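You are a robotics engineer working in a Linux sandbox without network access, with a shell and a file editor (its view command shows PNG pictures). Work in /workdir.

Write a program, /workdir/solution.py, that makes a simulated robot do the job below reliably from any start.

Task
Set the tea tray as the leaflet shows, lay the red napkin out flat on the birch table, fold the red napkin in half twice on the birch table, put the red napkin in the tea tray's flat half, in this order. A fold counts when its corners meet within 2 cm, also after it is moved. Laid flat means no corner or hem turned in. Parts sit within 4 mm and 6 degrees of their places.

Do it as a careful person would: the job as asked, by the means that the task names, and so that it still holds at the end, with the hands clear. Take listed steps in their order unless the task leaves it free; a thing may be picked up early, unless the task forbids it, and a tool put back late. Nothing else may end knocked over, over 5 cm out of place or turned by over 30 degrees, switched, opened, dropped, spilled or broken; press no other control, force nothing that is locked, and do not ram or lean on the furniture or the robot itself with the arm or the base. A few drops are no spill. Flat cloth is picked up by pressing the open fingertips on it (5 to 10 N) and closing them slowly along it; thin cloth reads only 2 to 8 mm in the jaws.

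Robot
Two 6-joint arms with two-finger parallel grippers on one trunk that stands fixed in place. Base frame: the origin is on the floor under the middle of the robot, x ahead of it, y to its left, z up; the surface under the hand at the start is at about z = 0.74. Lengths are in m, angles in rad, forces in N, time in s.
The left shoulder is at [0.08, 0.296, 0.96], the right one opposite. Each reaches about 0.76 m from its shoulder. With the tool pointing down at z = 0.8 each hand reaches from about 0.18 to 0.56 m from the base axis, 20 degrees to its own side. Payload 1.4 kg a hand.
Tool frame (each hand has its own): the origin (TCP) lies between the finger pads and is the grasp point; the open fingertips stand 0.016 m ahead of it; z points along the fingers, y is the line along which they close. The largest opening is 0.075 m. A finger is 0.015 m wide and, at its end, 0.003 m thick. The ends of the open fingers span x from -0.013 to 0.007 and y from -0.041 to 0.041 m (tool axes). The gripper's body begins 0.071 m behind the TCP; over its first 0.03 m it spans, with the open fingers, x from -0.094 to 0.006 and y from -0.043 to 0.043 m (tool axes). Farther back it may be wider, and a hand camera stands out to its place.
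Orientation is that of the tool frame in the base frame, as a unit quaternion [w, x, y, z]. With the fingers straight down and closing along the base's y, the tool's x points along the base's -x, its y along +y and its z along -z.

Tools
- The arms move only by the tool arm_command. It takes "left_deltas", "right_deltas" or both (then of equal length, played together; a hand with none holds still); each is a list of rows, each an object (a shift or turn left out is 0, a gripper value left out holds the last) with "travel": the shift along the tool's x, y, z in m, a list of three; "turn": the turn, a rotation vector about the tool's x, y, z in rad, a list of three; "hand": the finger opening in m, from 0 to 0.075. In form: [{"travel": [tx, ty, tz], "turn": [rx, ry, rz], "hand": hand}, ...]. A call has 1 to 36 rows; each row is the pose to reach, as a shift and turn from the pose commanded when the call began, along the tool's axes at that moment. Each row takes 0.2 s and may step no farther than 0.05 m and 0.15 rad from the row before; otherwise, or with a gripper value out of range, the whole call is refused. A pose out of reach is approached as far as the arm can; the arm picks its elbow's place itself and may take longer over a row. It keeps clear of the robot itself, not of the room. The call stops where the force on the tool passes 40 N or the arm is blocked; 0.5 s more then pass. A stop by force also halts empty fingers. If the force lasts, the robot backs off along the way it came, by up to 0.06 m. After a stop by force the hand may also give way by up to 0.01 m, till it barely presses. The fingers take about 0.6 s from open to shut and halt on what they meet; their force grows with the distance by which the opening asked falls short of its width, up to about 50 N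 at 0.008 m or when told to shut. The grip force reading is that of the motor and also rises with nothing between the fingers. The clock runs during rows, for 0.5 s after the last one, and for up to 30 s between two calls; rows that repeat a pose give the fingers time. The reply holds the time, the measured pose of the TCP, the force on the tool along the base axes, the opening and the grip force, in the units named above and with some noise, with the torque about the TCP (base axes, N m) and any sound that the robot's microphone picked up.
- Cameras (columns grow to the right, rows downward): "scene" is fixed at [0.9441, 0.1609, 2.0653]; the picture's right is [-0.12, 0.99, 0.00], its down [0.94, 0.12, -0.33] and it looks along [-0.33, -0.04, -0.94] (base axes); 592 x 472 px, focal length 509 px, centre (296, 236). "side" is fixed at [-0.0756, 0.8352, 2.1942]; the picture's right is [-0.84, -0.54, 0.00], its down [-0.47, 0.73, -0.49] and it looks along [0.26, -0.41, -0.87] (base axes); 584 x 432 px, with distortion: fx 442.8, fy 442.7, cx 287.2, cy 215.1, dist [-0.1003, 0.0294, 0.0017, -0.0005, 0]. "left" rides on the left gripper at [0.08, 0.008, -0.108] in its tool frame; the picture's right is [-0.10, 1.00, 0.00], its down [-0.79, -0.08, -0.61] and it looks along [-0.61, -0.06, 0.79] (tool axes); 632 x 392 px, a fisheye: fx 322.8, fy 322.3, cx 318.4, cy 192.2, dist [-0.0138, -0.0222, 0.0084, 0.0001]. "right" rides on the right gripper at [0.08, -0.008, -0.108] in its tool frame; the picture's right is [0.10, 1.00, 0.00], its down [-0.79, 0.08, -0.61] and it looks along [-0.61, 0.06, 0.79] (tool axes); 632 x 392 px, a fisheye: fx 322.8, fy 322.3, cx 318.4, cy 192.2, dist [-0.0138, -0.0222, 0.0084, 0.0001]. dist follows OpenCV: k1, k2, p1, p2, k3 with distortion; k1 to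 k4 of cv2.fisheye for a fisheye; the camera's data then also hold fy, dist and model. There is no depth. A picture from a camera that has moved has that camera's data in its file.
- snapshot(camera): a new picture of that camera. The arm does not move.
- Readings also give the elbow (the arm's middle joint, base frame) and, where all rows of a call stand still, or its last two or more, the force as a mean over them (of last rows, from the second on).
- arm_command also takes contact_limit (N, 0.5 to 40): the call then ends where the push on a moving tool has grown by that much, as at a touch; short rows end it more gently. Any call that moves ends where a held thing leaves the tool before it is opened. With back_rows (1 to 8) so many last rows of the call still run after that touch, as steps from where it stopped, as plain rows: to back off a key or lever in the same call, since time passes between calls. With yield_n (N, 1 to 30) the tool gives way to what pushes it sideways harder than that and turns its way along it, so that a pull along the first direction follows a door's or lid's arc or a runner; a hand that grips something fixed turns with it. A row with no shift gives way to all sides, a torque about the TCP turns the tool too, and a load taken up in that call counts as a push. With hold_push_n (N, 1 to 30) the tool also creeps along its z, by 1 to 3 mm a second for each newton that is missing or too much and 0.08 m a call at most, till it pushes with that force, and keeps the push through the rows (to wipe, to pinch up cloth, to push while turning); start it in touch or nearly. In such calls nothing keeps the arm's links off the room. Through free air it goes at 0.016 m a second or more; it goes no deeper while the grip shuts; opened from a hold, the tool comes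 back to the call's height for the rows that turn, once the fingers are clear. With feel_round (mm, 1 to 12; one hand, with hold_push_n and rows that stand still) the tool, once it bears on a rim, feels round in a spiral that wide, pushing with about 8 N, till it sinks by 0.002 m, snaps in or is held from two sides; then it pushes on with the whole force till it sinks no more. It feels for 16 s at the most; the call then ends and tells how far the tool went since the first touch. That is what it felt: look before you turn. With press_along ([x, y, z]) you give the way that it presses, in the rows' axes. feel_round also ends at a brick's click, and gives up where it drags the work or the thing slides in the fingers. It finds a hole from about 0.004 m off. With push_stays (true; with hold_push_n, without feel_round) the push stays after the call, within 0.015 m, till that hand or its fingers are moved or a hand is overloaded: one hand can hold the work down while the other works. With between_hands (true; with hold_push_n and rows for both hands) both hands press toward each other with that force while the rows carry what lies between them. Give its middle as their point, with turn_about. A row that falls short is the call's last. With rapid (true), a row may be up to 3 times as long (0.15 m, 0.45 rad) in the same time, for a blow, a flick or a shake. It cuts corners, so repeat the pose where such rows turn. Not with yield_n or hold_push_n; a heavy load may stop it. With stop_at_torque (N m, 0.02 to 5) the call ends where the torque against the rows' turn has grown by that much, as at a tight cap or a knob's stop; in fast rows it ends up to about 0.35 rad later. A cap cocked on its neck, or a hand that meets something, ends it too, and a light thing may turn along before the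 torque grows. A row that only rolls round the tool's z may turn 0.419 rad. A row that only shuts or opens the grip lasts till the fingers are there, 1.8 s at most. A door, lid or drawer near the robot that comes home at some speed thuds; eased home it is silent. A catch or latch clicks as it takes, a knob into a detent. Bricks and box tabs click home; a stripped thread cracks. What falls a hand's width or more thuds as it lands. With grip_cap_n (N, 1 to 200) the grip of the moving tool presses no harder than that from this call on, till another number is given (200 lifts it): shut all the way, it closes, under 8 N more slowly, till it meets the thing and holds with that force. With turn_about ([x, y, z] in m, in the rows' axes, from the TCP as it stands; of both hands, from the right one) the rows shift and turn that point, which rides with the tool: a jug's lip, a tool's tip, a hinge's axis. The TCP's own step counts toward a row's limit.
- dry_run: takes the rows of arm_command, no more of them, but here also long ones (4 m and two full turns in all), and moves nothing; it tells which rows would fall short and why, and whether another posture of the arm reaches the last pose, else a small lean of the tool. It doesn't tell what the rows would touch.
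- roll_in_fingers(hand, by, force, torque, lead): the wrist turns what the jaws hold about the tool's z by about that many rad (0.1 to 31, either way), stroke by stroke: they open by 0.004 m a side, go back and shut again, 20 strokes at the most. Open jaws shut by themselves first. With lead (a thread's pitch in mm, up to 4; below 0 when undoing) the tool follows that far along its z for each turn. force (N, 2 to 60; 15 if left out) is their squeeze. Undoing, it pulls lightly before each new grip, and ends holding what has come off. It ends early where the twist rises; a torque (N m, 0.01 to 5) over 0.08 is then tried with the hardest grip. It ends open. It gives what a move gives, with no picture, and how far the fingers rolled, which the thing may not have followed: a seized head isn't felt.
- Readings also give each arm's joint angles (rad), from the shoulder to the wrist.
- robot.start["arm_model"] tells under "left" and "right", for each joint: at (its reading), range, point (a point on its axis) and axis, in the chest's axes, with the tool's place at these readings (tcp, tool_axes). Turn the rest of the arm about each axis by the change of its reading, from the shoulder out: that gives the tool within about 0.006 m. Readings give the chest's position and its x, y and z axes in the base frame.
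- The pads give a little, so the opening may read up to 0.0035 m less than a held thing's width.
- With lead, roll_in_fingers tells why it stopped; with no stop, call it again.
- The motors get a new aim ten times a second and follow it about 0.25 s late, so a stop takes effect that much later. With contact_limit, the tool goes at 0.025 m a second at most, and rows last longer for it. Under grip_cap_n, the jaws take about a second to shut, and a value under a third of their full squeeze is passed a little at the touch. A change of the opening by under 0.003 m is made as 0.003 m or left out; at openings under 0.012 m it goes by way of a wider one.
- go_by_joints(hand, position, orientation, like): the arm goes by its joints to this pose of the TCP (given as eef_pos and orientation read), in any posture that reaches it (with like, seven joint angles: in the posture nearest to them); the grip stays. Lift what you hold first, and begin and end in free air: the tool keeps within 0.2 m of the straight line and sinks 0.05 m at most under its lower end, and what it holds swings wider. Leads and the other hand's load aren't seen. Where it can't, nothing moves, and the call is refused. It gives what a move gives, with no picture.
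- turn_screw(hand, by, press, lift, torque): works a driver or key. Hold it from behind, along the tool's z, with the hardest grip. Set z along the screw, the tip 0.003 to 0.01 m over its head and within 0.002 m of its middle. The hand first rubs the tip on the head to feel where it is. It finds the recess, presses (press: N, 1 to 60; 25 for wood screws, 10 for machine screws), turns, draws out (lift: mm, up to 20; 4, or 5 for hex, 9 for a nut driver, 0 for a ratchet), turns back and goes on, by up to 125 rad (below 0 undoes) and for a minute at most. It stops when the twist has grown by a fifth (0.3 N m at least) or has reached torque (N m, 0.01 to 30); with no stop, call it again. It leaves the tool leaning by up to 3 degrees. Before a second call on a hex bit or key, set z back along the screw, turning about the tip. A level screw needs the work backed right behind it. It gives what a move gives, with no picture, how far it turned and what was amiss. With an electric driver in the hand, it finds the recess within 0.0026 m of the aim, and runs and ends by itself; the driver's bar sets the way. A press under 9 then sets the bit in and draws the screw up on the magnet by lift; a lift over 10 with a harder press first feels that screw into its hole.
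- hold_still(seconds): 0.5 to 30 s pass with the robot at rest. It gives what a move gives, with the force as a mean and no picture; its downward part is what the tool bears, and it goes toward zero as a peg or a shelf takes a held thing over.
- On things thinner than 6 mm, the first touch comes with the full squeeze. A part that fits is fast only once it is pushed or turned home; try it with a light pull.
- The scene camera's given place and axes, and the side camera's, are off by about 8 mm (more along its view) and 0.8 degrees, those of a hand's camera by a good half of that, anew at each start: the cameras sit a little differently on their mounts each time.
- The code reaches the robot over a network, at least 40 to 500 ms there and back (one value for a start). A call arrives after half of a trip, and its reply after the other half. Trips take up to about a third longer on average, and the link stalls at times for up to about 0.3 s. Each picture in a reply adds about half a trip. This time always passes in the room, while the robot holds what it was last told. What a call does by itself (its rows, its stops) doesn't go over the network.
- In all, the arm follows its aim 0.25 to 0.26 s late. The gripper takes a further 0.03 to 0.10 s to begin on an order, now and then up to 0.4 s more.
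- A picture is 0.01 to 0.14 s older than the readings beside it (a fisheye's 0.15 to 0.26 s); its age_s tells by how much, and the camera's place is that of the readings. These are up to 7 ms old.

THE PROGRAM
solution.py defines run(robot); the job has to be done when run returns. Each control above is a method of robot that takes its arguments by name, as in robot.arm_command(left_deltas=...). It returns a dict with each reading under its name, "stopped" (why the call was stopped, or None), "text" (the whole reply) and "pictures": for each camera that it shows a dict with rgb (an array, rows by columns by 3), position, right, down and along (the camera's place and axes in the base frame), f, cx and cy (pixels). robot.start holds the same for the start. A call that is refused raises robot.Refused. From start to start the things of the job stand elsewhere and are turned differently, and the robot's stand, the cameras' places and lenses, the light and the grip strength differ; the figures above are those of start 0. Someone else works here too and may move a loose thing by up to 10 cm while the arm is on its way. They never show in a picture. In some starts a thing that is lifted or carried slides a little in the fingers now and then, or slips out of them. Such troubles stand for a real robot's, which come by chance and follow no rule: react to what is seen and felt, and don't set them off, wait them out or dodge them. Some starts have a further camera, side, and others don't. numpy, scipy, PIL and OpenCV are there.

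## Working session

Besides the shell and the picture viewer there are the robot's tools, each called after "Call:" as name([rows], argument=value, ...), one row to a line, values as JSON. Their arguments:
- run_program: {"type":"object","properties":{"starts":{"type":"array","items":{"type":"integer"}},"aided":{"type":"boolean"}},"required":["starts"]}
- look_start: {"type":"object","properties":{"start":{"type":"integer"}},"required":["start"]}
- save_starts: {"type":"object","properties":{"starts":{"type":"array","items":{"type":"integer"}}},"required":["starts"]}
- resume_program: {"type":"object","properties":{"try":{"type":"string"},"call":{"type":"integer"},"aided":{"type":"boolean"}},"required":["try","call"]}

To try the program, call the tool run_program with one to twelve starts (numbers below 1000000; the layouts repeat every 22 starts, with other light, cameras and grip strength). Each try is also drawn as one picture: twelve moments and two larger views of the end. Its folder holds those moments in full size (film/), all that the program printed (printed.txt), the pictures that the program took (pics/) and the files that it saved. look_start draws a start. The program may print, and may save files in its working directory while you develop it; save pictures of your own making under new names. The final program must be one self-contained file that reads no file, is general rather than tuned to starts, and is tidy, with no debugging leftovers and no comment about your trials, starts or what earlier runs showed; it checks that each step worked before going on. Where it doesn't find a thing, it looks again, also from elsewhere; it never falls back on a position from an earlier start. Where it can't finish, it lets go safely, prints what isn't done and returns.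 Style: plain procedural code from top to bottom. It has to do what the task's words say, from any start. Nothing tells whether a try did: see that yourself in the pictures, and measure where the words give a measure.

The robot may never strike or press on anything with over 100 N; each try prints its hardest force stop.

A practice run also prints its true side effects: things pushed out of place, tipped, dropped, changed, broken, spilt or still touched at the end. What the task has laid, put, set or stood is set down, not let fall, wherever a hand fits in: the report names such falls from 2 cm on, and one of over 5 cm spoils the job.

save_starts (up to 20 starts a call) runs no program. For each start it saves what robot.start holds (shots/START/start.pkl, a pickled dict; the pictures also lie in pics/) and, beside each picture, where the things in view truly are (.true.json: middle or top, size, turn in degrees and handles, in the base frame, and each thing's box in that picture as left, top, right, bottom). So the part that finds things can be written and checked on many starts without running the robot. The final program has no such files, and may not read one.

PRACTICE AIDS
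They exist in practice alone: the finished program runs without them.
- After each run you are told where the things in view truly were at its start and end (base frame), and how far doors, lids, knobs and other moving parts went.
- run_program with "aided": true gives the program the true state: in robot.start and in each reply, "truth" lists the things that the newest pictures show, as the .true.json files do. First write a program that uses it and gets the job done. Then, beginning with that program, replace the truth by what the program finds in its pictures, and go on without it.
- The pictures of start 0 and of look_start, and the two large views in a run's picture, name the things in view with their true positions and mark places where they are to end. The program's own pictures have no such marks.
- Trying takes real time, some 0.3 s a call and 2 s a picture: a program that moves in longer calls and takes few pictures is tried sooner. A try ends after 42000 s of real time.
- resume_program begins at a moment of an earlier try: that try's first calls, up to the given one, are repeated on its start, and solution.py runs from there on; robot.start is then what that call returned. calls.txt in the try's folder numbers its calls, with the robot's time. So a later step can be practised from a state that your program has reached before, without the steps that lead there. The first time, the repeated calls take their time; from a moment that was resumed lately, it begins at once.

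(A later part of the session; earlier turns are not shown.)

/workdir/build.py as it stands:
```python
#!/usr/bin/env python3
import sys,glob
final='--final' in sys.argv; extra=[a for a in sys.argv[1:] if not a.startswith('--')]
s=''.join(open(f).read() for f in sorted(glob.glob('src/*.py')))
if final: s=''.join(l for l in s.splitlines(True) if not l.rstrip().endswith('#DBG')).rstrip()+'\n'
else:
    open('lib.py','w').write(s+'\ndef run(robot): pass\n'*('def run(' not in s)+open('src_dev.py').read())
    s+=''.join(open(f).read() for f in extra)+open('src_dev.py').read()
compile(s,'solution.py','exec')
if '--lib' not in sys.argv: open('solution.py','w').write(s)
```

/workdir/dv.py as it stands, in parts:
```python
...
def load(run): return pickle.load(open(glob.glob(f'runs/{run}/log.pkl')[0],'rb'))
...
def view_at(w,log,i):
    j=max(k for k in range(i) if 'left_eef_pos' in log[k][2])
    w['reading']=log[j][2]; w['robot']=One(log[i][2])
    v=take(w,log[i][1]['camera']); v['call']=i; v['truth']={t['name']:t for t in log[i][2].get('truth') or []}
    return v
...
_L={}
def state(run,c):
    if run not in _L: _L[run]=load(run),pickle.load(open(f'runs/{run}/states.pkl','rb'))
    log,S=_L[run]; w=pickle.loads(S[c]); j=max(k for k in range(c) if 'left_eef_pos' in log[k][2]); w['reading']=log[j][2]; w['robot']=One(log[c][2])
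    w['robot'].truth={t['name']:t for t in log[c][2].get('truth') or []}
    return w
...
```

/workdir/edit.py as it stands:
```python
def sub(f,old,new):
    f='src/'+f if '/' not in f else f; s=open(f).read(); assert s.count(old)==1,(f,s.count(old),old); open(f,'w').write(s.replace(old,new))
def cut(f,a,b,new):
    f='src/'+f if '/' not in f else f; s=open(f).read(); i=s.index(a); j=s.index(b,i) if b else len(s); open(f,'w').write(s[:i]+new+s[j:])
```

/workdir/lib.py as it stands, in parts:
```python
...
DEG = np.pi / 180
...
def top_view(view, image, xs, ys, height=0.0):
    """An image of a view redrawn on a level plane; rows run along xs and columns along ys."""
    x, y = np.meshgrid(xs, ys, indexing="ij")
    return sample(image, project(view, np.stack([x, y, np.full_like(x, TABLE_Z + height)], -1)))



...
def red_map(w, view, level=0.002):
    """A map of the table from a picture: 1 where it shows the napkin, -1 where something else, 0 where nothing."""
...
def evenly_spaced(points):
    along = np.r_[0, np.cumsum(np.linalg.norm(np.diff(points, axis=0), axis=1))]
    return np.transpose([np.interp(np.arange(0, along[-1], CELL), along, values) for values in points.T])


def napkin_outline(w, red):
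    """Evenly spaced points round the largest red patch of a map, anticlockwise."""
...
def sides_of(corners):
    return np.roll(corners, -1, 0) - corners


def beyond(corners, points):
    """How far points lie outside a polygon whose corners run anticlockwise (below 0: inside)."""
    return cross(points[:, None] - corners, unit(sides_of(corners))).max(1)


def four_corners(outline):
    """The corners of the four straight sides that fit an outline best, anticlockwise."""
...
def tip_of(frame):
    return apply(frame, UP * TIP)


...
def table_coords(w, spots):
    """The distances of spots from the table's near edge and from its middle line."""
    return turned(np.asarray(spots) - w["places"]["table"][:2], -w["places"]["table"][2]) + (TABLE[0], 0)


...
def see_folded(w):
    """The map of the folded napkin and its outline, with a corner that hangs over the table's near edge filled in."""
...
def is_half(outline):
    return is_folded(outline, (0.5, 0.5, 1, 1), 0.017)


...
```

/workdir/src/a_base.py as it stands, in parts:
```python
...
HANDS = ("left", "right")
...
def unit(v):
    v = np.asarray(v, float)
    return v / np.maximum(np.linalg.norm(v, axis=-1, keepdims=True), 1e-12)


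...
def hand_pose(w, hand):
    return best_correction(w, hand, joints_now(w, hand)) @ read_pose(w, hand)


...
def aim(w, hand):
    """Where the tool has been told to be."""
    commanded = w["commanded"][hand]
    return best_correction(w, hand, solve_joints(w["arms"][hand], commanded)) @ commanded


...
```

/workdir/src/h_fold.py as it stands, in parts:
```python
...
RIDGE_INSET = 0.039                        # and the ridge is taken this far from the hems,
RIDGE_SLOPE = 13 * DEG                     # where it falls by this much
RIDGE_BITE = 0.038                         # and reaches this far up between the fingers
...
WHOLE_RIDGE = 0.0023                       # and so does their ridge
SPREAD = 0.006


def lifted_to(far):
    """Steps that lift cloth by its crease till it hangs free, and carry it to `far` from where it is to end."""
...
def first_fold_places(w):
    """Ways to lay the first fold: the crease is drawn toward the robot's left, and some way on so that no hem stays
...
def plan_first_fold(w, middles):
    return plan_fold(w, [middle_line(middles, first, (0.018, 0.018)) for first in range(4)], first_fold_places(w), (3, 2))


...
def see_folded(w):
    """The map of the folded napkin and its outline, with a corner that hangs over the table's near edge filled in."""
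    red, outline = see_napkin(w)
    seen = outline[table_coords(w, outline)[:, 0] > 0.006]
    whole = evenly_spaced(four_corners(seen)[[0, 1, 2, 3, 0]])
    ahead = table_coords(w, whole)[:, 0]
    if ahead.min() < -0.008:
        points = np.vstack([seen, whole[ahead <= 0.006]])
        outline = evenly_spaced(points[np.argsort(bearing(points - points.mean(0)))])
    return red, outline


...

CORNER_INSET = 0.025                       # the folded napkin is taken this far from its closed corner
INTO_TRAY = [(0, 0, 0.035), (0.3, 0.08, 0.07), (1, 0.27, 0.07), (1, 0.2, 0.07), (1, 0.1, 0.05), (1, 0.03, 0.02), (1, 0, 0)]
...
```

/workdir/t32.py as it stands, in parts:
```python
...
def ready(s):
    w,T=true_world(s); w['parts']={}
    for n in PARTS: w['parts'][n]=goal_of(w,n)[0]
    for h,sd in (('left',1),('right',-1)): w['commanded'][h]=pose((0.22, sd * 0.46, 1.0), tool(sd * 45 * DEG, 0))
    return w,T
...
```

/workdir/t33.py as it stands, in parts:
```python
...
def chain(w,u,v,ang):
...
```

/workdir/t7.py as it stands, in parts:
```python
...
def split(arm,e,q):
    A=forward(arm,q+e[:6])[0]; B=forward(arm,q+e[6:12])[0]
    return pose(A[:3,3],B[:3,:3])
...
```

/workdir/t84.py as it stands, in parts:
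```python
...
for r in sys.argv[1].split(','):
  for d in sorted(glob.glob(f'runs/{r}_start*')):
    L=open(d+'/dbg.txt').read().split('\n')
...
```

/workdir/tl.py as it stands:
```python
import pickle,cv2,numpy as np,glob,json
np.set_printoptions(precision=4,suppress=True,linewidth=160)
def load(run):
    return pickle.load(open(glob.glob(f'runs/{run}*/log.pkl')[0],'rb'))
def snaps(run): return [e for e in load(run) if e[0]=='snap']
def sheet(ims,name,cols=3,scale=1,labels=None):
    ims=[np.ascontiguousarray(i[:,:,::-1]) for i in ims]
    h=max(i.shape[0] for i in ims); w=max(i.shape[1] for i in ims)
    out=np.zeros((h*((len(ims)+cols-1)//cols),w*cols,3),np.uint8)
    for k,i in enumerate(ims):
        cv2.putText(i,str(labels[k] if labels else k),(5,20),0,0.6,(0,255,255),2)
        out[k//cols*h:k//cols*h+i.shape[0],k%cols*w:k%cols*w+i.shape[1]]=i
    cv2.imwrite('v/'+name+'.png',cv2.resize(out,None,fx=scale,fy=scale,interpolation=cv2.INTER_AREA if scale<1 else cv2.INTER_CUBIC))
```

View /workdir/v/a.png

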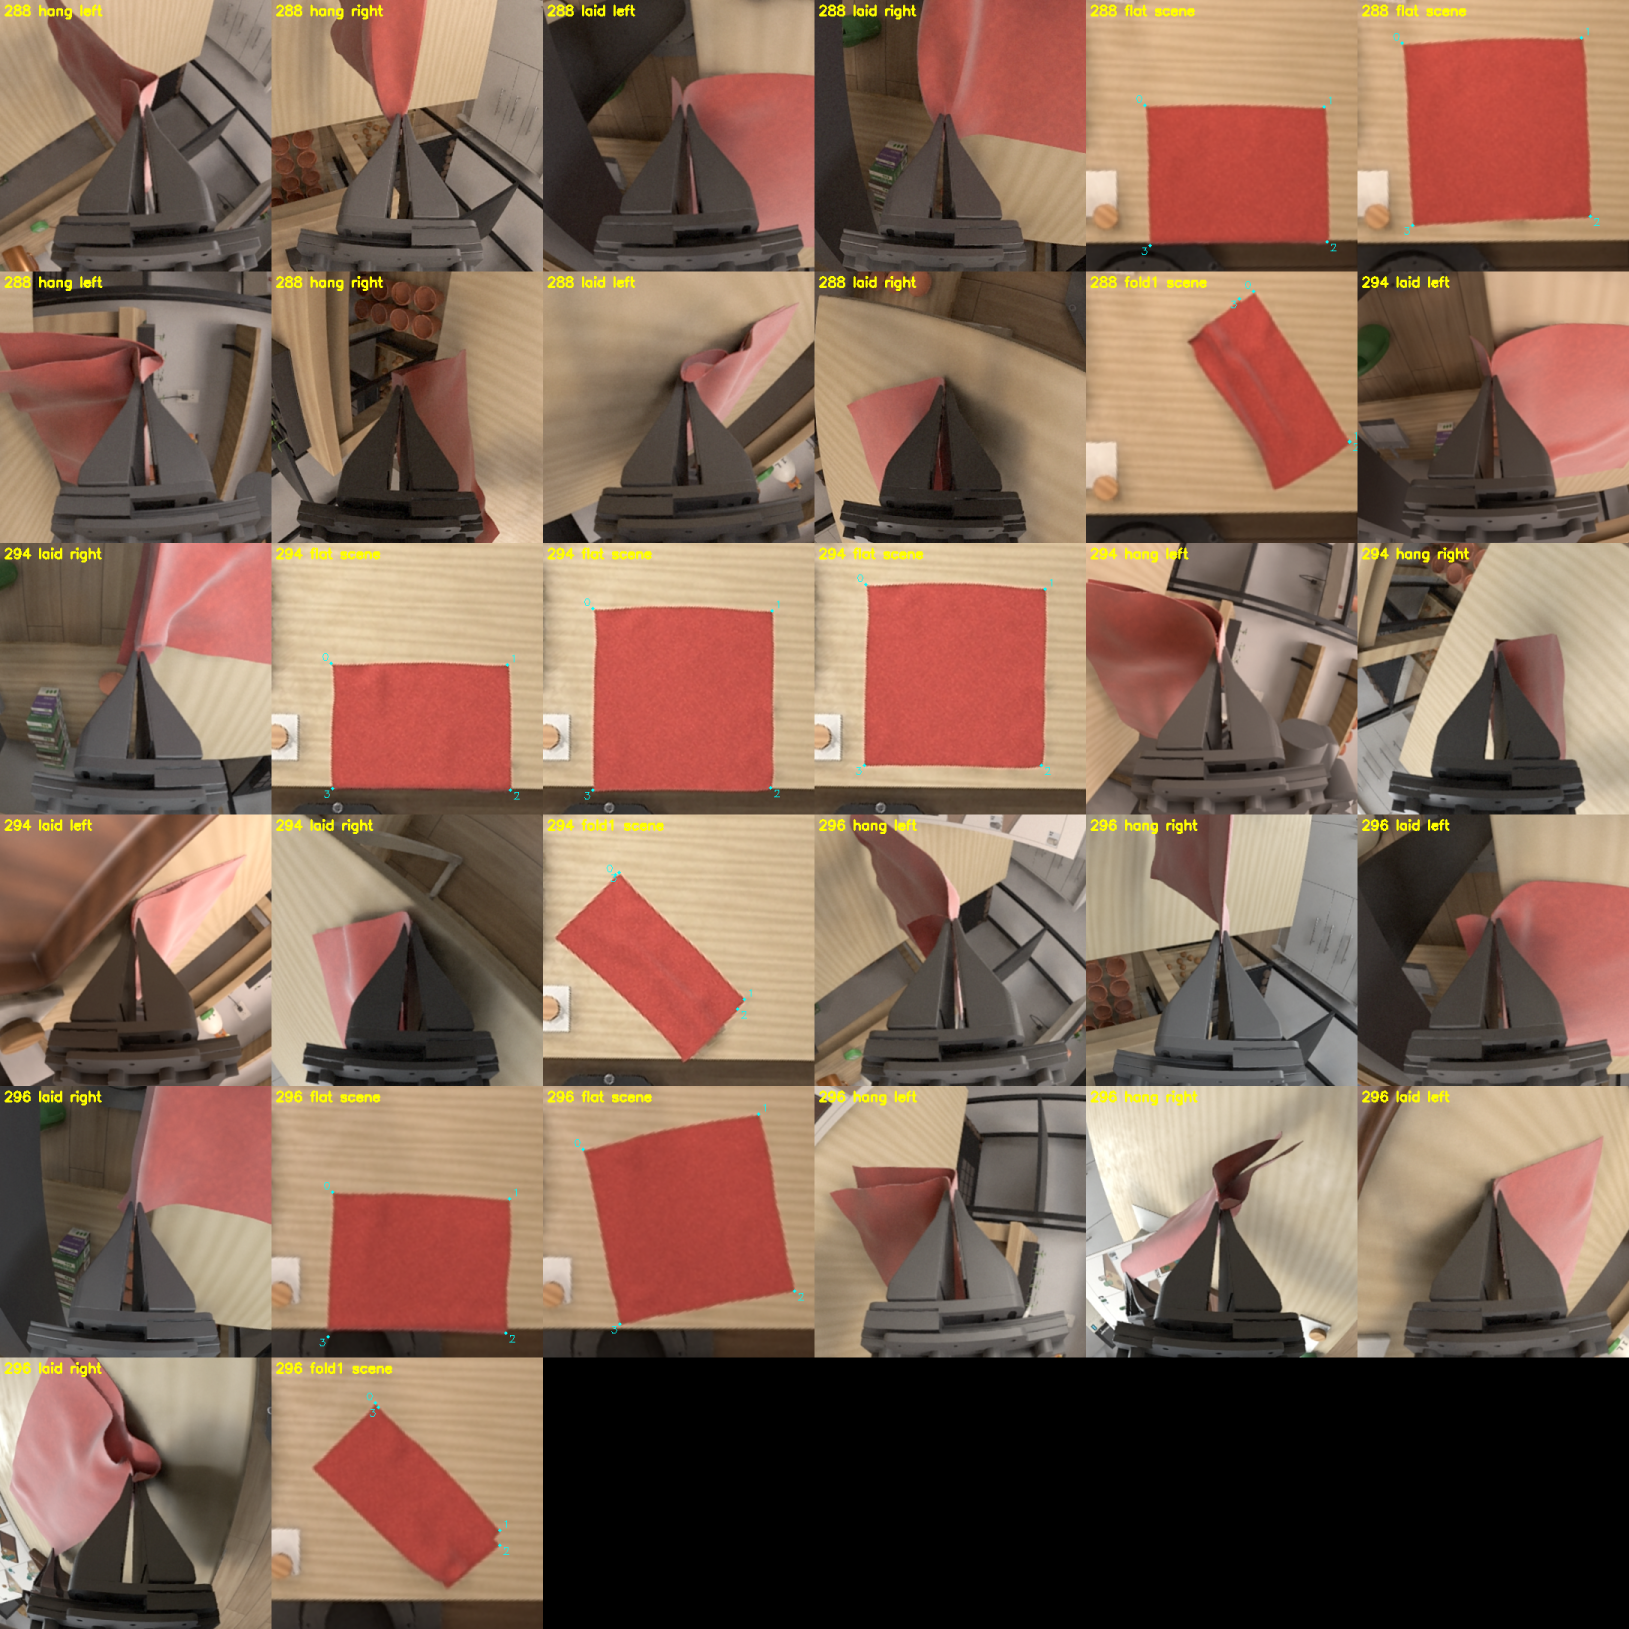

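```bash
cd /workdir && cat t33.py; cat > t85.py <<'E'
# t85.py RUN_startK,.. tag : outline + four corners on top view
from dv import *
import sys,dv
ims=[];L=[]
for run in sys.argv[1].split(','):
    log=load(run)
    for l in open(f'runs/{run}/dbg.txt'):
        if l.startswith('SHOT') and l.split()[2]==sys.argv[2]:
            c=int(l.split()[1]); w=state(run,c); v=view_at(w,log,c); red=red_map(w,v); o=napkin_outline(w,red)
            m=o.mean(0); res=.0008; xs=m[0]+np.arange(.2,-.2,-res); ys=m[1]+np.arange(.2,-.2,-res)
            im=np.clip(top_view(v,v['rgb'],xs,ys,.002),0,255).astype(np.uint8).copy()
            P=lambda p:(int((ys[0]-p[1])/res),int((xs[0]-p[0])/res))
            for p in o: cv2.circle(im,P(p),1,(0,255,0),-1)
            import lib
            lib.see_napkin=lambda w:(red,o)
            o2=lib.see_folded(w)[1]
            for p in o2[::3]: cv2.circle(im,P(p),1,(0,0,255),-1)
            k=four_corners(o2)
            for p in k: cv2.circle(im,P(p),4,(0,255,255),1)
            print(run,np.round(np.linalg.norm(sides_of(k),axis=1)*1000),round(np.abs(beyond(k,o2)).max()*1000),is_half(o2))
            ims.append(im); L.append(run)
    dv._L.clear()
sheet(ims,'a',3,1,L)
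E
python3 t85.py 114_start290,113_start253,114_start294 fold1
```

```text
from t32 import *
import time,lib
def uv(w,p): return tuple(int(x) for x in np.round(table_coords(w,p[:2])*100))
def mids(mid,ang,hv): return mid+turned(np.array([(1,0),(0,1),(-1,0),(0,-1)])*hv,ang)
def D(R): return R and str(describe(R)).replace(' ','').replace("'",'')
def chain(w,u,v,ang):
    m,R=plan_first_fold(w,mids(table_spot(w,u,v),ang*DEG,(SIDE/2,SIDE/2))); out=f'  {u} {v} {ang}: f1 {m:.2f} {D(R)}'
    if not R: return out
    e=np.array([tip_of(R[h][-1])[:2] for h in HANDS]); c=bearing(e[0]-e[1])-np.pi/2; C=e.mean(0)-BITE*toward(c)
    m,R=plan_second_fold(w,{'left':C+.011*toward(c),'right':C+(SIDE/2-RIDGE_INSET)*toward(c)})
    out+=f' a{round(c/DEG)} C{uv(w,C)} f2 {m:.2f} {D(R)}'
    if not R: return out
    e=np.array([tip_of(R[h][-1])[:2] for h in HANDS]); c=bearing(e[0]-e[1])-np.pi/2; K=e[0]+BITE*toward(c)+.011*toward(c+np.pi/2); inw=c-135*DEG
    m,R=plan_to_tray(w,K,inw)
    return out+f' K{uv(w,K)} tray {m:.2f} {D(R)}'
if __name__=='__main__':
  for s in map(int,sys.argv[1].split(',')):
    w,T=ready(s); print(s,w['places']['table'][:2])
    for a in eval(sys.argv[2]): t=time.time(); print(chain(w,*a),round(time.time()-t),flush=True)
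114_start290 [154. 309. 154. 334.] 4 False
113_start253 [150. 314. 156. 320.] 4 True
114_start294 [141. 311. 152. 316.] 12 True
```

View /workdir/v/a.png

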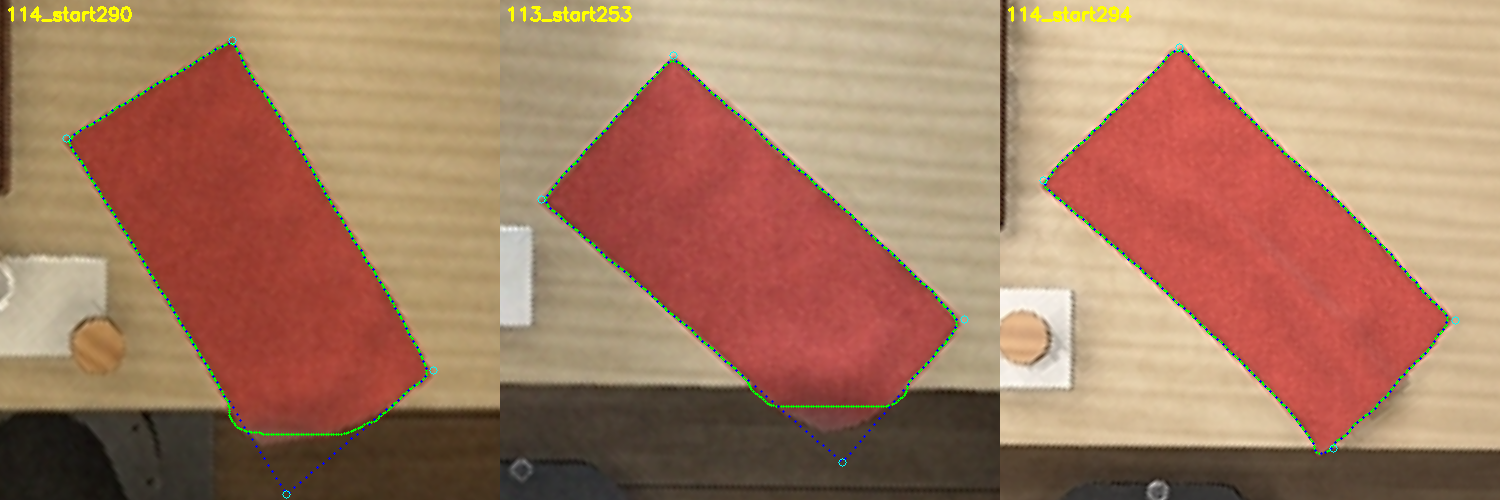

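```bash
cd /workdir && cat > /tmp/e.py <<'E'
from edit import *
f='src/h_fold.py'
sub(f,'''    whole = evenly_spaced(four_corners(seen)[[0, 1, 2, 3, 0]])
    ahead = table_coords(w, whole)[:, 0]
    if ahead.min() < -0.008:
        points = np.vstack([seen, whole[ahead <= 0.006]])
''','''    corners = four_corners(seen)
    corners = np.roll(corners, -table_coords(w, corners)[:, 0].argmin(), 0)
    if table_coords(w, corners[0])[0] < -0.008:
        corners[0] = corners[1] + corners[3] - corners[2]
        whole = evenly_spaced(corners[[0, 1, 2, 3, 0]])
        points = np.vstack([seen, whole[table_coords(w, whole)[:, 0] <= 0.006]])
''')
sub(f,'RIDGE_SLOPE = 13 * DEG ','RIDGE_SLOPE = 22 * DEG ')
sub(f,'CORNER_INSET = 0.025 ','CORNER_INSET = 0.014 ')
sub(f,'first_fold_places(w), (3, 2))','first_fold_places(w), FIRST_STIFF)')
sub(f,'SPREAD = 0.006\n','SPREAD = 0.006\nFIRST_STIFF = (3, 2)\nDRAG = 0.016\n')
E
PYTHONPATH=. python3 /tmp/e.py; ./build.py --lib >/dev/null; python3 t85.py 114_start290,113_start253 fold1
cat > t86.py <<'E'
from t33 import *
from multiprocessing import Pool
def f(s):
    w,T=ready(s); out=f"{s} {w['places']['table'][:2]}"
    for st in ((3,2),(12,2),(40,2)):
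        lib.FIRST_STIFF=st; out+='\n'+chain(w,.185,-.28,2)
    return out
with Pool(2) as p:
    for o in p.imap(f,map(int,sys.argv[1].split(','))): print(o,flush=True)
E
timeout 550 python3 t86.py 0,3,10,8,12,16,14,1,6
```

```text
114_start290 [153. 312. 153. 308.] 4 True
113_start253 [156. 316. 154. 314.] 5 True
0 [0.63 0.17]
  0.185 -0.28 2: f1 1.92 {l:[(-88,10),(-150,36)],r:[(-268,10),(65,31)]} a-61 C(21, -24) f2 0.01 {l:[(-61,40),(-90,48)],r:[(-61,30),(-90,36)]} K(19, -18) tray 0.29 {l:[(44,10),(49,42)]}
  0.185 -0.28 2: f1 1.94 {l:[(-88,10),(-150,36)],r:[(-268,20),(12,35)]} a-60 C(18, -27) f2 0.01 {l:[(-60,40),(-90,48)],r:[(-60,30),(-90,36)]} K(19, -18) tray 0.29 {l:[(44,10),(49,42)]}
  0.185 -0.28 2: f1 1.91 {l:[(-88,10),(-150,36)],r:[(-268,20),(30,40)]} a-60 C(18, -28) f2 0.01 {l:[(-60,40),(-90,48)],r:[(-60,30),(-90,36)]} K(17, -18) tray 0.29 {l:[(44,10),(49,42)]}
3 [0.63 0.12]
  0.185 -0.28 2: f1 1.77 {l:[(-88,10),(-148,42)],r:[(-268,20),(-20,31)]} a-76 C(15, -21) f2 0.09 {l:[(-76,30),(-92,42)],r:[(-256,48),(90,41)]} K(18, -15) tray 0.33 {l:[(-135,10),(-120,30)]}
  0.185 -0.28 2: f1 -inf None
  0.185 -0.28 2: f1 -inf None
10 [0.63 0.22]
  0.185 -0.28 2: f1 2.21 {l:[(-268,20),(9,37)],r:[(-268,20),(12,35)]} a-60 C(18, -27) f2 -0.01 {l:[(-60,40),(-90,48)],r:[(-240,40),(90,36)]} K(17, -18) tray 0.29 {l:[(44,10),(45,42)]}
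  0.185 -0.28 2: f1 2.02 {l:[(-88,0),(-150,35)],r:[(-268,10),(30,36)]} a-60 C(20, -27) f2 -0.04 {l:[(-60,40),(-90,48)],r:[(-240,30),(90,36)]} K(19, -18) tray 0.29 {l:[(44,10),(45,42)]}
  0.185 -0.28 2: f1 2.02 {l:[(-88,0),(-150,35)],r:[(-268,10),(30,36)]} a-60 C(20, -27) f2 -0.04 {l:[(-60,40),(-90,48)],r:[(-240,30),(90,36)]} K(19, -18) tray 0.29 {l:[(44,10),(45,42)]}
8 [0.68 0.07]
  0.185 -0.28 2: f1 2.29 {l:[(-88,20),(-135,40)],r:[(-268,20),(27,38)]} a-45 C(10, -17) f2 0.35 {l:[(-45,40),(-90,49)],r:[(-45,30),(-90,22)]} K(15, -12) tray 0.33 {l:[(-135,0),(-119,16)]}
  0.185 -0.28 2: f1 1.98 {l:[(-88,20),(-135,40)],r:[(-268,20),(27,38)]} a-45 C(10, -17) f2 0.35 {l:[(-45,40),(-90,49)],r:[(-45,30),(-90,22)]} K(15, -12) tray 0.33 {l:[(-135,0),(-119,16)]}
  0.185 -0.28 2: f1 1.98 {l:[(-88,20),(-150,36)],r:[(-268,10),(30,36)]} a-60 C(14, -16) f2 0.35 {l:[(-60,40),(-90,49)],r:[(-60,30),(-90,22)]} K(15, -12) tray 0.33 {l:[(-135,0),(-119,16)]}
12 [0.68 0.12]
  0.185 -0.28 2: f1 2.31 {l:[(-88,10),(-132,39)],r:[(-268,10),(48,39)]} a-60 C(14, -13) f2 0.57 {l:[(-60,40),(-90,41)],r:[(-240,40),(90,31)]} K(17, -15) tray 0.29 {l:[(45,10),(43,42)]}
  0.185 -0.28 2: f1 1.92 {l:[(-88,10),(-150,36)],r:[(-268,20),(30,40)]} a-60 C(12, -25) f2 0.31 {l:[(-60,40),(-90,49)],r:[(-60,30),(-90,22)]} K(14, -15) tray 0.29 {l:[(45,10),(43,42)]}
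  0.185 -0.28 2: f1 2.30 {l:[(-88,10),(-150,36)],r:[(-268,0),(30,35)]} a-60 C(16, -18) f2 0.31 {l:[(-60,40),(-90,49)],r:[(-240,30),(90,22)]} K(14, -15) tray 0.29 {l:[(45,10),(43,42)]}
16 [0.68 0.17]
  0.185 -0.28 2: f1 2.50 {l:[(-88,0),(-132,35)],r:[(-268,10),(48,34)]} a-60 C(16, -15) f2 0.57 {l:[(-60,40),(-90,41)],r:[(-240,40),(90,31)]} K(17, -15) tray 0.29 {l:[(45,10),(43,42)]}
  0.185 -0.28 2: f1 2.19 {l:[(-88,0),(-135,35)],r:[(-268,0),(45,35)]} a-45 C(15, -20) f2 -0.05 {l:[(-45,40),(-90,49)],r:[(-225,20),(90,14)]} K(17, -18) tray 0.29 {l:[(45,10),(43,42)]}
  0.185 -0.28 2: f1 2.23 {l:[(-88,0),(-150,40)],r:[(-268,20),(20,48)]} a-60 C(19, -18) f2 0.39 {l:[(-60,40),(-90,49)],r:[(-240,30),(90,22)]} K(17, -18) tray 0.29 {l:[(45,10),(43,42)]}
14 [0.68 0.22]
  0.185 -0.28 2: f1 2.69 {l:[(-88,10),(-132,39)],r:[(-268,10),(30,36)]} a-60 C(16, -28) f2 0.41 {l:[(-60,40),(-90,49)],r:[(-240,30),(90,22)]} K(17, -21) tray 0.29 {l:[(45,10),(45,42)]}
  0.185 -0.28 2: f1 2.38 {l:[(-88,10),(-132,39)],r:[(-268,10),(30,36)]} a-60 C(16, -28) f2 0.41 {l:[(-60,40),(-90,49)],r:[(-240,30),(90,22)]} K(17, -21) tray 0.29 {l:[(45,10),(45,42)]}
  0.185 -0.28 2: f1 2.36 {l:[(-88,10),(-150,40)],r:[(-268,10),(30,36)]} a-60 C(19, -24) f2 0.41 {l:[(-60,40),(-90,49)],r:[(-240,30),(90,22)]} K(17, -21) tray 0.29 {l:[(45,10),(45,42)]}
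1 [0.73 0.12]
  0.185 -0.28 2: f1 2.49 {l:[(-88,30),(-132,39)],r:[(-268,10),(12,34)]} a-61 C(10, -13) f2 0.48 {l:[(-61,40),(-90,41)],r:[(-241,40),(90,31)]} K(15, -12) tray 0.34 {l:[(45,20),(45,33)]}
  0.185 -0.28 2: f1 2.19 {l:[(-88,30),(-135,36)],r:[(-268,0),(45,35)]} a-45 C(10, -14) f2 -0.35 {l:[(-45,40),(-90,49)],r:[(-225,20),(90,14)]} K(14, -12) tray 0.36 {l:[(45,10),(45,33)]}
  0.185 -0.28 2: f1 2.19 {l:[(-88,30),(-135,36)],r:[(-268,0),(45,35)]} a-45 C(10, -14) f2 -0.35 {l:[(-45,40),(-90,49)],r:[(-225,20),(90,14)]} K(14, -12) tray 0.36 {l:[(45,10),(45,33)]}
6 [0.73 0.17]
  0.185 -0.28 2: f1 2.66 {l:[(-88,20),(-132,35)],r:[(-268,10),(48,34)]} a-60 C(12, -15) f2 0.38 {l:[(-60,40),(-90,49)],r:[(-240,30),(90,22)]} K(15, -15) tray 0.29 {l:[(45,10),(45,42)]}
  0.185 -0.28 2: f1 2.36 {l:[(-88,20),(-135,36)],r:[(-268,10),(45,36)]} a-45 C(8, -17) f2 0.07 {l:[(-45,40),(-90,49)],r:[(-225,30),(90,14)]} K(15, -15) tray 0.29 {l:[(45,10),(45,42)]}
  0.185 -0.28 2: f1 2.36 {l:[(-88,20),(-135,36)],r:[(-268,10),(45,36)]} a-45 C(8, -17) f2 0.07 {l:[(-45,40),(-90,49)],r:[(-225,30),(90,14)]} K(15, -15) tray 0.29 {l:[(45,10),(45,42)]}
```

```bash
cd /workdir && cat > t87.py <<'E'
# t87.py RUNS : fold2/tray outline numbers vs true gap
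import sys,glob,re
R=[]
for r in sys.argv[1].split(','):
  for d in sorted(glob.glob(f'runs/{r}_start*')):
    for l in open(d+'/dbg.txt'):
        if l.startswith(('FOLD2','TRAY')) and ':' in l:
            s=sorted(int(float(x)) for x in l[l.index('[')+1:l.index(']')].split())
            R.append((l[:4],max(map(int,re.findall(r':(\d+)',l))),d[14:],s,l[l.index(']')+1:].strip()))
for k in ('FOLD','TRAY'):
    print(k,' | '.join(f'{g} ({n}) {s[0]}-{s[-1]} {x}' for t,g,n,s,x in sorted(R) if t==k))
E
python3 t87.py 112,113,114
```

```text
FOLD 7 (259) 148-160 4 0.242 | 7 (298) 148-155 4 0.239 | 10 (247) 151-159 5 0.253 | 10 (250) 143-168 11 0.241 | 10 (287) 154-160 3 0.252 | 11 (256) 149-158 4 0.24 | 11 (291) 152-161 4 0.257 | 13 (254) 150-158 5 0.248 | 13 (258) 150-165 10 0.243 | 13 (277) 143-158 5 0.234 | 14 (262) 152-167 8 0.262 | 14 (289) 151-158 3 0.25 | 15 (260) 151-158 5 0.249 | 15 (295) 152-157 3 0.251 | 16 (257) 148-157 7 0.237 | 17 (245) 140-159 5 0.234 | 18 (300) 143-154 6 0.231 | 19 (248) 149-167 12 0.246 | 21 (242) 134-154 4 0.22 | 21 (243) 148-160 4 0.252 | 21 (251) 147-160 5 0.241 | 23 (244) 148-155 6 0.242 | 27 (252) 145-167 11 0.258 | 30 (292) 146-156 4 0.237 | 40 (264) 126-183 16 0.224 | 53 (246) 142-158 11 0.232 | 54 (294) 151-184 13 0.269 | 91 (296) 145-228 12 0.321 | 120 (263) 136-206 41 0.231 | 316 (246) 124-316 36 0.454
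TRAY 5 (258) 130-168 6 0.245 | 5 (259) 146-166 5 0.256 | 7 (254) 152-171 13 0.269 | 8 (291) 154-165 4 0.263 | 9 (257) 138-169 11 0.243 | 9 (262) 141-166 7 0.246 | 9 (298) 138-174 8 0.246 | 10 (247) 141-174 12 0.251 | 12 (300) 149-168 7 0.26 | 14 (244) 151-164 5 0.261 | 14 (289) 142-168 7 0.252 | 17 (242) 147-168 8 0.254 | 17 (243) 147-166 11 0.256 | 17 (250) 139-178 15 0.236 | 17 (251) 139-169 9 0.252 | 17 (295) 152-169 6 0.265 | 19 (248) 149-167 13 0.245 | 19 (252) 150-169 8 0.262 | 19 (260) 130-176 14 0.235 | 19 (277) 112-179 17 0.227 | 20 (287) 137-171 16 0.245 | 21 (245) 147-164 6 0.249 | 21 (292) 146-171 7 0.256 | 25 (256) 133-166 7 0.243 | 56 (246) 111-178 20 0.196
```

```bash
cd /workdir && cat t78.py; python3 t78.py 112,113,114
```

```text
# t78.py RUNS : hands' geometry in fold 2 vs. corner offsets
from dv import *
import sys,dv
for r in sys.argv[1].split(','):
  for d in sorted(glob.glob(f'runs/{r}_start*')):
    run=d[5:]; log=load(run); shots=[(int(l.split()[1]),l.split()[2]) for l in open(d+'/dbg.txt') if l.startswith('SHOT')]
    ks=[i for i,s in enumerate(shots) if s[1]=='took']
    if not ks or len(shots)<ks[0]+4: continue
    def C(c):
        while True:
            T={t['name']:t for t in log[c][2].get('truth') or []}
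            if 'red napkin' in T: return np.array(T['red napkin']['own_corners'])
            c+=1
    k=ks[0]; out=''
    for c,tag in shots[k:k+3]:
        w=state(run,c); P=[hand_pose(w,h) for h in HANDS]; T=[tip_of(p) for p in P]
        al=unit((T[1]-T[0])*(1,1,0)); ac=np.cross(UP,al)
        sw=[np.arctan2(p[:3,2]@al,-p[2,2])/DEG for p in P]; yaw=[np.arcsin(np.sign(p[:3,1]@ac)*p[:3,1]@al)/DEG for p in P]
        if tag=='took': s0=sw; y0=yaw; out+=f' d{np.linalg.norm(T[1]-T[0])*1000:4.0f} z{(T[0][2]-.74)*1000:3.0f},{(T[1][2]-.74)*1000:3.0f} yaw{yaw[0]:3.0f},{yaw[1]:3.0f} w{opening(w,"left")*1e4:3.0f},{opening(w,"right")*1e4:3.0f}'
        if tag=='hang': out+=f' | d{np.linalg.norm(T[1]-T[0])*1000:4.0f} dz{(T[0][2]-T[1][2])*1000:3.0f} swing{sw[0]-s0[0]:4.0f},{sw[1]-s0[1]:4.0f} yaw{yaw[0]:3.0f},{yaw[1]:3.0f} tip{np.arctan2(P[0][:3,2]@ac,-P[0][2,2])/DEG:4.0f}'
    w=state(run,shots[k+3][0]); t=w['trail']; rr=turned(t,np.pi/2); c=C(shots[k+3][0])*1000
    print(run[9:],out,f'| side out{(c[0]-c[1])[:2]@rr:4.0f} in{(c[3]-c[2])[:2]@rr:4.0f} along out{(c[0]-c[1])[:2]@t:4.0f} in{(c[3]-c[2])[:2]@t:4.0f} in-out{(c[2]+c[3]-c[0]-c[1])[:2]@t/2:4.0f} gap{cdist(c,c).max():4.0f}')
    dv._L.clear()
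242  d  89 z 63, 10 yaw  1,  1 w 20, 35 | d  87 dz 19 swing   0,  -3 yaw-17, -2 tip -15 | side out  19 in  -0 along out  -4 in  -5 in-out   6 gap  21
243  d  85 z 63, 10 yaw  1,  1 w 23, 30 | d  83 dz 17 swing  10,   9 yaw -2, -2 tip  -8 | side out  -7 in  -2 along out  12 in  -4 in-out  12 gap  21
244  d  91 z 64, 10 yaw  1, -0 w 22, 36 | d  86 dz 20 swing   1,   1 yaw-17, -8 tip -14 | side out  14 in  -5 along out   0 in   3 in-out  10 gap  23
245  d  90 z 64, 12 yaw  1, -0 w 19, 28 | d  91 dz 17 swing   0,   8 yaw-16, -3 tip -14 | side out  12 in   1 along out  -5 in  -6 in-out   8 gap  17
246  d  82 z 62, 10 yaw  3,  2 w 23, 26 | d  78 dz 19 swing   2,  -0 yaw -2, -2 tip  -8 | side out  42 in  40 along out   7 in  27 in-out -14 gap  53
248  d  92 z 64, 11 yaw  2,  1 w 20, 31 | d  91 dz 21 swing   5,   9 yaw-16, -1 tip   7 | side out -15 in  -7 along out   9 in   0 in-out  10 gap  19
250  d  92 z 64, 11 yaw -2, -1 w 22, 33 | d  91 dz 22 swing   8,   9 yaw -4, -2 tip  -4 | side out   4 in  -7 along out  -3 in   2 in-out   4 gap  10
252  d  93 z 65, 10 yaw -0,  0 w 19, 27 | d  87 dz 21 swing   0,  -3 yaw-17, -2 tip -14 | side out  -9 in -15 along out   0 in  -4 in-out  16 gap  27
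254  d  90 z 64, 10 yaw  1, -0 w 22, 35 | d  87 dz 20 swing   0,   9 yaw -1, -2 tip  -8 | side out  -4 in  -2 along out  10 in  -1 in-out   6 gap  14
256  d  90 z 63, 11 yaw  3,  2 w 21, 31 | d  85 dz 27 swing   9,   8 yaw -2, -2 tip  -7 | side out   3 in  -2 along out  -6 in  -5 in-out   6 gap  11
258  d  90 z 65, 14 yaw  2,  1 w 21, 37 | d  93 dz 19 swing   0,  10 yaw -2, -2 tip  -7 | side out -10 in  -9 along out   0 in   1 in-out   2 gap  13
247  d  91 z 63,  9 yaw  0,  0 w 23, 29 | d  85 dz 22 swing   8,   9 yaw -3, -3 tip  -5 | side out   7 in  -0 along out  -6 in  -1 in-out   0 gap  11
251  d  92 z 61, 10 yaw  4,  4 w 20, 29 | d  85 dz 21 swing   5,   8 yaw -3, -3 tip -26 | side out  18 in  -2 along out  -7 in   1 in-out   4 gap  21
257  d  89 z 64, 10 yaw  0,  0 w 22, 31 | d  89 dz 19 swing   0,   8 yaw-17, -2 tip -14 | side out  15 in  -0 along out  -7 in  -1 in-out   2 gap  17
259  d  89 z 62,  9 yaw  0,  0 w 20, 31 | d  88 dz 23 swing   5,   8 yaw -2, -2 tip -28 | side out   2 in  -2 along out  -3 in   2 in-out   4 gap   7
260  d  93 z 63, 10 yaw  3,  3 w 21, 35 | d  90 dz 18 swing   0,   8 yaw-16, -2 tip -16 | side out  11 in  -6 along out   1 in   3 in-out   7 gap  16
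262  d  91 z 64, 13 yaw -1, -0 w 23, 32 | d  87 dz 23 swing   9,   9 yaw -3, -2 tip  -5 | side out   9 in  -6 along out  -5 in   1 in-out   2 gap  14
263  d  91 z 66, 10 yaw -0, -0 w 21, 18 | d  92 dz 21 swing   8,  10 yaw -3, -3 tip  -6 | side out-114 in -44 along out -39 in -45 in-out  60 gap 120
264  d  90 z 65, 10 yaw -1, -1 w 18,  0 | d  92 dz 17 swing   3,  -3 yaw -2, -0 tip -28 | side out  29 in  23 along out -13 in  -4 in-out   8 gap  41
277  d  91 z 63, 13 yaw  1,  2 w 21, 28 | d  89 dz 20 swing   7,   9 yaw-20, -4 tip  -7 | side out  -6 in  -4 along out   1 in   2 in-out   8 gap  14
287  d  90 z 64, 12 yaw -0, -0 w 20, 31 | d  91 dz 20 swing   0,  19 yaw -3, -3 tip  -7 | side out  -1 in  -4 along out   1 in   1 in-out   7 gap  10
289  d  91 z 64,  9 yaw  2,  1 w 20, 36 | d  91 dz 15 swing   4,   6 yaw -0, -3 tip -28 | side out  12 in   2 along out  -4 in  -6 in-out   4 gap  15
291  d  97 z 64,  7 yaw  0, -0 w 19, 36 | d  98 dz 25 swing   8,   9 yaw -2, -3 tip  -6 | side out   6 in  -4 along out  -5 in  -3 in-out   2 gap  11
292  d  93 z 64,  9 yaw  2,  2 w 21, 29 | d  92 dz 23 swing   8,   9 yaw -2, -3 tip  -7 | side out -28 in -17 along out   8 in   0 in-out  11 gap  30
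294  d  86 z 63, 11 yaw  0,  1 w 20,120 | d  84 dz 19 swing   9,  10 yaw -5, -4 tip  -4 | side out -27 in -35 along out  18 in  30 in-out  12 gap  54
295  d  90 z 63,  9 yaw  1,  1 w 29, 31 | d  87 dz 20 swing   6,   4 yaw -2, -5 tip -27 | side out  10 in  -3 along out   0 in   3 in-out   6 gap  16
296  d  94 z 65,  9 yaw -3, -2 w 20,125 | d  96 dz 24 swing   5,   1 yaw -4, -7 tip -25 | side out -18 in  -0 along out  16 in  -3 in-out  32 gap  91
298  d  95 z 65, 11 yaw  0,  1 w 21, 30 | d  94 dz 23 swing  -0,  -3 yaw-16, -2 tip -11 | side out  -5 in  -1 along out   0 in  -1 in-out   4 gap   7
300  d  93 z 64,  8 yaw  1,  0 w 21, 34 | d  92 dz 19 swing   1,  -1 yaw -1, -2 tip  -8 | side out  12 in   3 along out -12 in  -4 in-out   6 gap  18
```

```bash
cd /workdir && cat t80.py; python3 t80.py 114,113 5 0.8 fold2
```

```text
# t80.py RUN,.. cols scale: close top views after fold 2 and in the tray
from dv import *
import sys,dv
ims=[];L=[]
for d in sum([sorted(glob.glob(f'runs/{r}*')) for r in sys.argv[1].split(',')],[]):
    run=d[5:]; log=load(run); S=[(int(l.split()[1]),l.split()[2]) for l in open(d+'/dbg.txt') if l.startswith('SHOT') and 'sides' in l]
    for tag in (sys.argv[4].split(',') if len(sys.argv)>4 else ('fold2','tray')):
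        cs=[c for c,t in S if t==tag]
        if not cs: continue
        c=cs[-1]; w=state(run,c); v=view_at(w,log,c); T=v['truth']; tb=w['places']['table']
        if v['name'] in HANDS: continue
        p=apply(on_table(tb)@inverse(on_table(np.r_[T['birch table']['top'][:2],0])),T['red napkin']['own_corners'])
        m=napkin_outline(w,red_map(w,v)).mean(0); res=.001; xs=m[0]+np.arange(.125,-.125,-res); ys=m[1]+np.arange(.125,-.125,-res)
        im=np.clip(top_view(v,v['rgb'],xs,ys,.004),0,255); im=np.uint8(255*(im/255)**.8).copy()
        for i,q in enumerate(p): cv2.circle(im,(int((ys[0]-q[1])/res),int((xs[0]-q[0])/res)),2,[(0,0,255),(255,255,0),(0,255,255),(0,255,0)][i],-1)
        ims.append(im); L.append(f'{run[9:]} {tag} {cdist(p,p).max()*1000:.0f}')
    dv._L.clear()
sheet(ims,'a',int(sys.argv[2]),float(sys.argv[3]),L)
```

View /workdir/v/a.png

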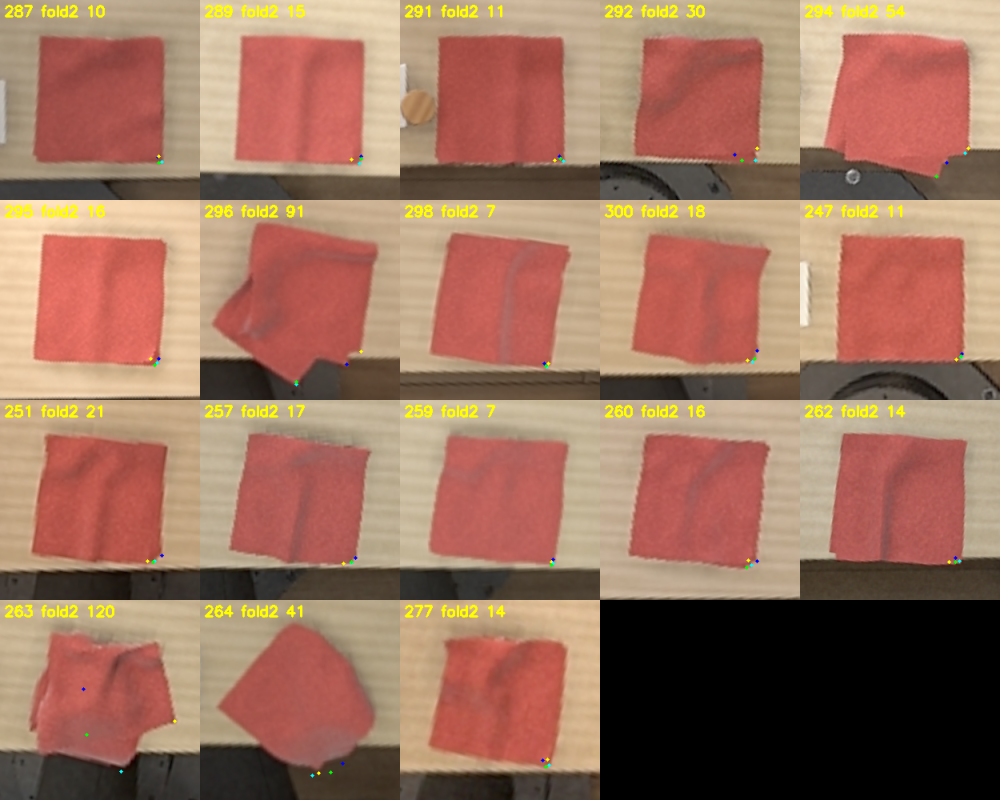

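```bash
cd /workdir && cat > t88.py <<'E'
# t88.py RUNS : commanded vs measured tip span in fold 2
from dv import *
import sys,dv
for r in sys.argv[1].split(','):
  for d in sorted(glob.glob(f'runs/{r}*')):
    run=d[5:]; log=load(run); shots=[(int(l.split()[1]),l.split()[2]) for l in open(d+'/dbg.txt') if l.startswith('SHOT')]
    ks=[i for i,s in enumerate(shots) if s[1]=='took']
    if not ks or len(shots)<ks[0]+4: continue
    k=ks[0]; out=''
    for c,tag in shots[k:k+3]:
        w=state(run,c)
        T=[tip_of(hand_pose(w,h)) for h in HANDS]; A=[tip_of(aim(w,h)) for h in HANDS]
        al=unit((A[1]-A[0])*(1,1,0))
        out+=f' | {tag} aim{np.linalg.norm(A[1]-A[0])*1000:4.0f} is{np.linalg.norm(T[1]-T[0])*1000:4.0f} off{(T[0]-A[0])@al*1000:4.0f},{(T[1]-A[1])@al*1000:4.0f} F{np.array(w["reading"]["left_ft_force"])@al:5.1f},{np.array(w["reading"]["right_ft_force"])@al:5.1f}'
    print(run[9:],out)
    dv._L.clear()
E
python3 t88.py 114; sed -n '/^def play/,/^def set_grip/p' src/a_base.py
```

```text
287  | took aim  94 is  90 off   2,  -1 F  2.2,  4.2 | hang aim 100 is  91 off   2,  -6 F  3.7, -4.0 | laid aim  99 is  92 off   2,  -5 F -0.9,  3.0
289  | took aim  93 is  91 off   2,  -2 F  0.9, -0.2 | hang aim 100 is  91 off   3,  -5 F  5.3, -1.2 | laid aim 100 is  91 off   5,  -5 F -0.9, -0.1
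291  | took aim  93 is  97 off  -0,   2 F  0.4,  2.1 | hang aim 100 is  98 off  -1,  -4 F  4.2, -3.6 | laid aim 100 is  97 off  -0,  -3 F -0.2,  2.8
292  | took aim  95 is  93 off   2,  -1 F  1.2,  2.6 | hang aim 103 is  92 off   3,  -8 F  3.9, -3.9 | laid aim 102 is  90 off   8,  -5 F  1.5,  0.7
294  | took aim  89 is  86 off   2,   1 F  3.6, -7.1 | hang aim  95 is  84 off   7,  -4 F  6.3, -0.5 | laid aim  94 is  83 off   7,  -4 F -0.1, -1.5
295  | took aim  92 is  90 off   1,  -0 F  3.1, -0.3 | hang aim  98 is  87 off   5,  -6 F  6.3, -1.3 | laid aim  98 is  88 off   4,  -5 F -0.3,  1.3
296  | took aim  96 is  94 off   3,  -1 F  2.1, -0.6 | hang aim 103 is  96 off   3,  -4 F -0.1, -1.1 | laid aim 103 is  97 off   1,  -5 F -0.7,  0.9
298  | took aim  98 is  95 off   2,  -0 F  2.4, -1.0 | hang aim 105 is  94 off   7,  -4 F  3.0, -2.1 | laid aim 105 is  94 off   4,  -7 F -0.0,  1.6
300  | took aim  94 is  93 off   2,  -0 F  1.3,  1.9 | hang aim 101 is  92 off   2,  -7 F  4.1, -2.7 | laid aim 101 is  89 off   7,  -5 F  1.0,  3.5
def play(w, paths, grips=None, **options):
    """Run rows of tool poses, one list per hand; `grips` holds an opening, or one per row. True if all ran."""
    count = max(len(path) for path in paths.values())
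    for first in range(0, count, 36):
        rows = {}
        for hand, path in paths.items():
            rows[hand + "_deltas"] = []
            origin = inverse(w["commanded"][hand])
            for index in range(first, min(first + 36, count)):
                w["commanded"][hand] = as_read(w, hand, path[min(index, len(path) - 1)])
                step = origin @ w["commanded"][hand]
                row = {"travel": step[:3, 3].tolist(), "turn": rotvec(step[:3, :3]).tolist()}
                if grips and hand in grips:
                    row["hand"] = float(np.clip(np.broadcast_to(grips[hand], count)[index], 0, OPEN))
                rows[hand + "_deltas"].append(row)
        w["reading"] = w["robot"].arm_command(**rows, **options)
        cut_short = bool(w["reading"]["stopped"]) or "out of reach" in w["reading"]["text"]
        if cut_short or "hold_push_n" in options:
            for hand in paths:
                w["commanded"][hand] = read_pose(w, hand)
        if cut_short:
            return False
    return True


def aim(w, hand):
    """Where the tool has been told to be."""
    commanded = w["commanded"][hand]
    return best_correction(w, hand, solve_joints(w["arms"][hand], commanded)) @ commanded


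def rows_along(routes, speed):
    """Rows that lead each hand through its list of poses, in step, with a soft start and end."""
    legs = [max(max(apart(a, b)[0] / speed, apart(a, b)[1] / min(0.6, 5 * speed)) for a, b in pairs) + 1e-6
            for pairs in zip(*[zip(route, route[1:]) for route in routes.values()])]
    marks = np.r_[0, np.cumsum(legs)]
    count = int(np.ceil(marks[-1] / 0.2))
    pace = np.r_[0.5, np.ones(count - 1), 0.5] if count > 1 else np.ones(1)
    steps = np.interp(np.cumsum(pace) / pace.sum() * marks[-1], marks, np.arange(len(marks)))
    legs = np.minimum(steps.astype(int), len(legs) - 1)
    return {hand: [between(route[leg], route[leg + 1], step - leg) for step, leg in zip(steps, legs)]
            for hand, route in routes.items()}


def move_hands(w, routes, speed=0.2, grips=None, rest=0, **options):
    """Move one or both hands through their lists of poses."""
    paths = rows_along({hand: [aim(w, hand)] + list(route) for hand, route in routes.items()}, speed)
    return play(w, {hand: path + path[-1:] * rest for hand, path in paths.items()}, grips, **options)


def move(w, hand, *route, speed=0.2, grip=None, rest=0, **options):
    return move_hands(w, {hand: route}, speed, None if grip is None else {hand: grip}, rest, **options)


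def come_to_rest(w):
    """Wait till the soft joints have stopped creeping."""
    for _ in range(5):
        before = [read_pose(w, hand) for hand in HANDS]
        w["reading"] = w["robot"].hold_still(seconds=0.5)
        if max(apart(a, read_pose(w, hand))[0] for a, hand in zip(before, HANDS)) < 0.0003:
            break


def sink_to(w, hand, target, **options):
    """Go down to a pose and rest there. Friction leaves the joints off their aim, by the same amount after each
    such descent, so from here on the reading is taken for the aim."""
    done = move(w, hand, target, speed=0.04, **options)
    come_to_rest(w)
    w["commanded"][hand] = read_pose(w, hand)
    print("    sunk", np.round((hand_pose(w, hand)[:3, 3] - target[:3, 3]) * 1000, 1))  #DBG
    return done


def come_down(w, hand, target, grip=None):
    """Reach a pose in free air from above, with every joint coming from the same side as the last time."""
    aside = 0.008 * unit(np.cross(UP, target[:3, 3] - w["arms"][hand]["base"]))
    move(w, hand, shifted(target, 0.012 * UP + aside), shifted(target, 0.012 * UP), speed=0.06, grip=grip)
    return sink_to(w, hand, target)


def set_grip(w, hand, width, rows=2, **options):
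```

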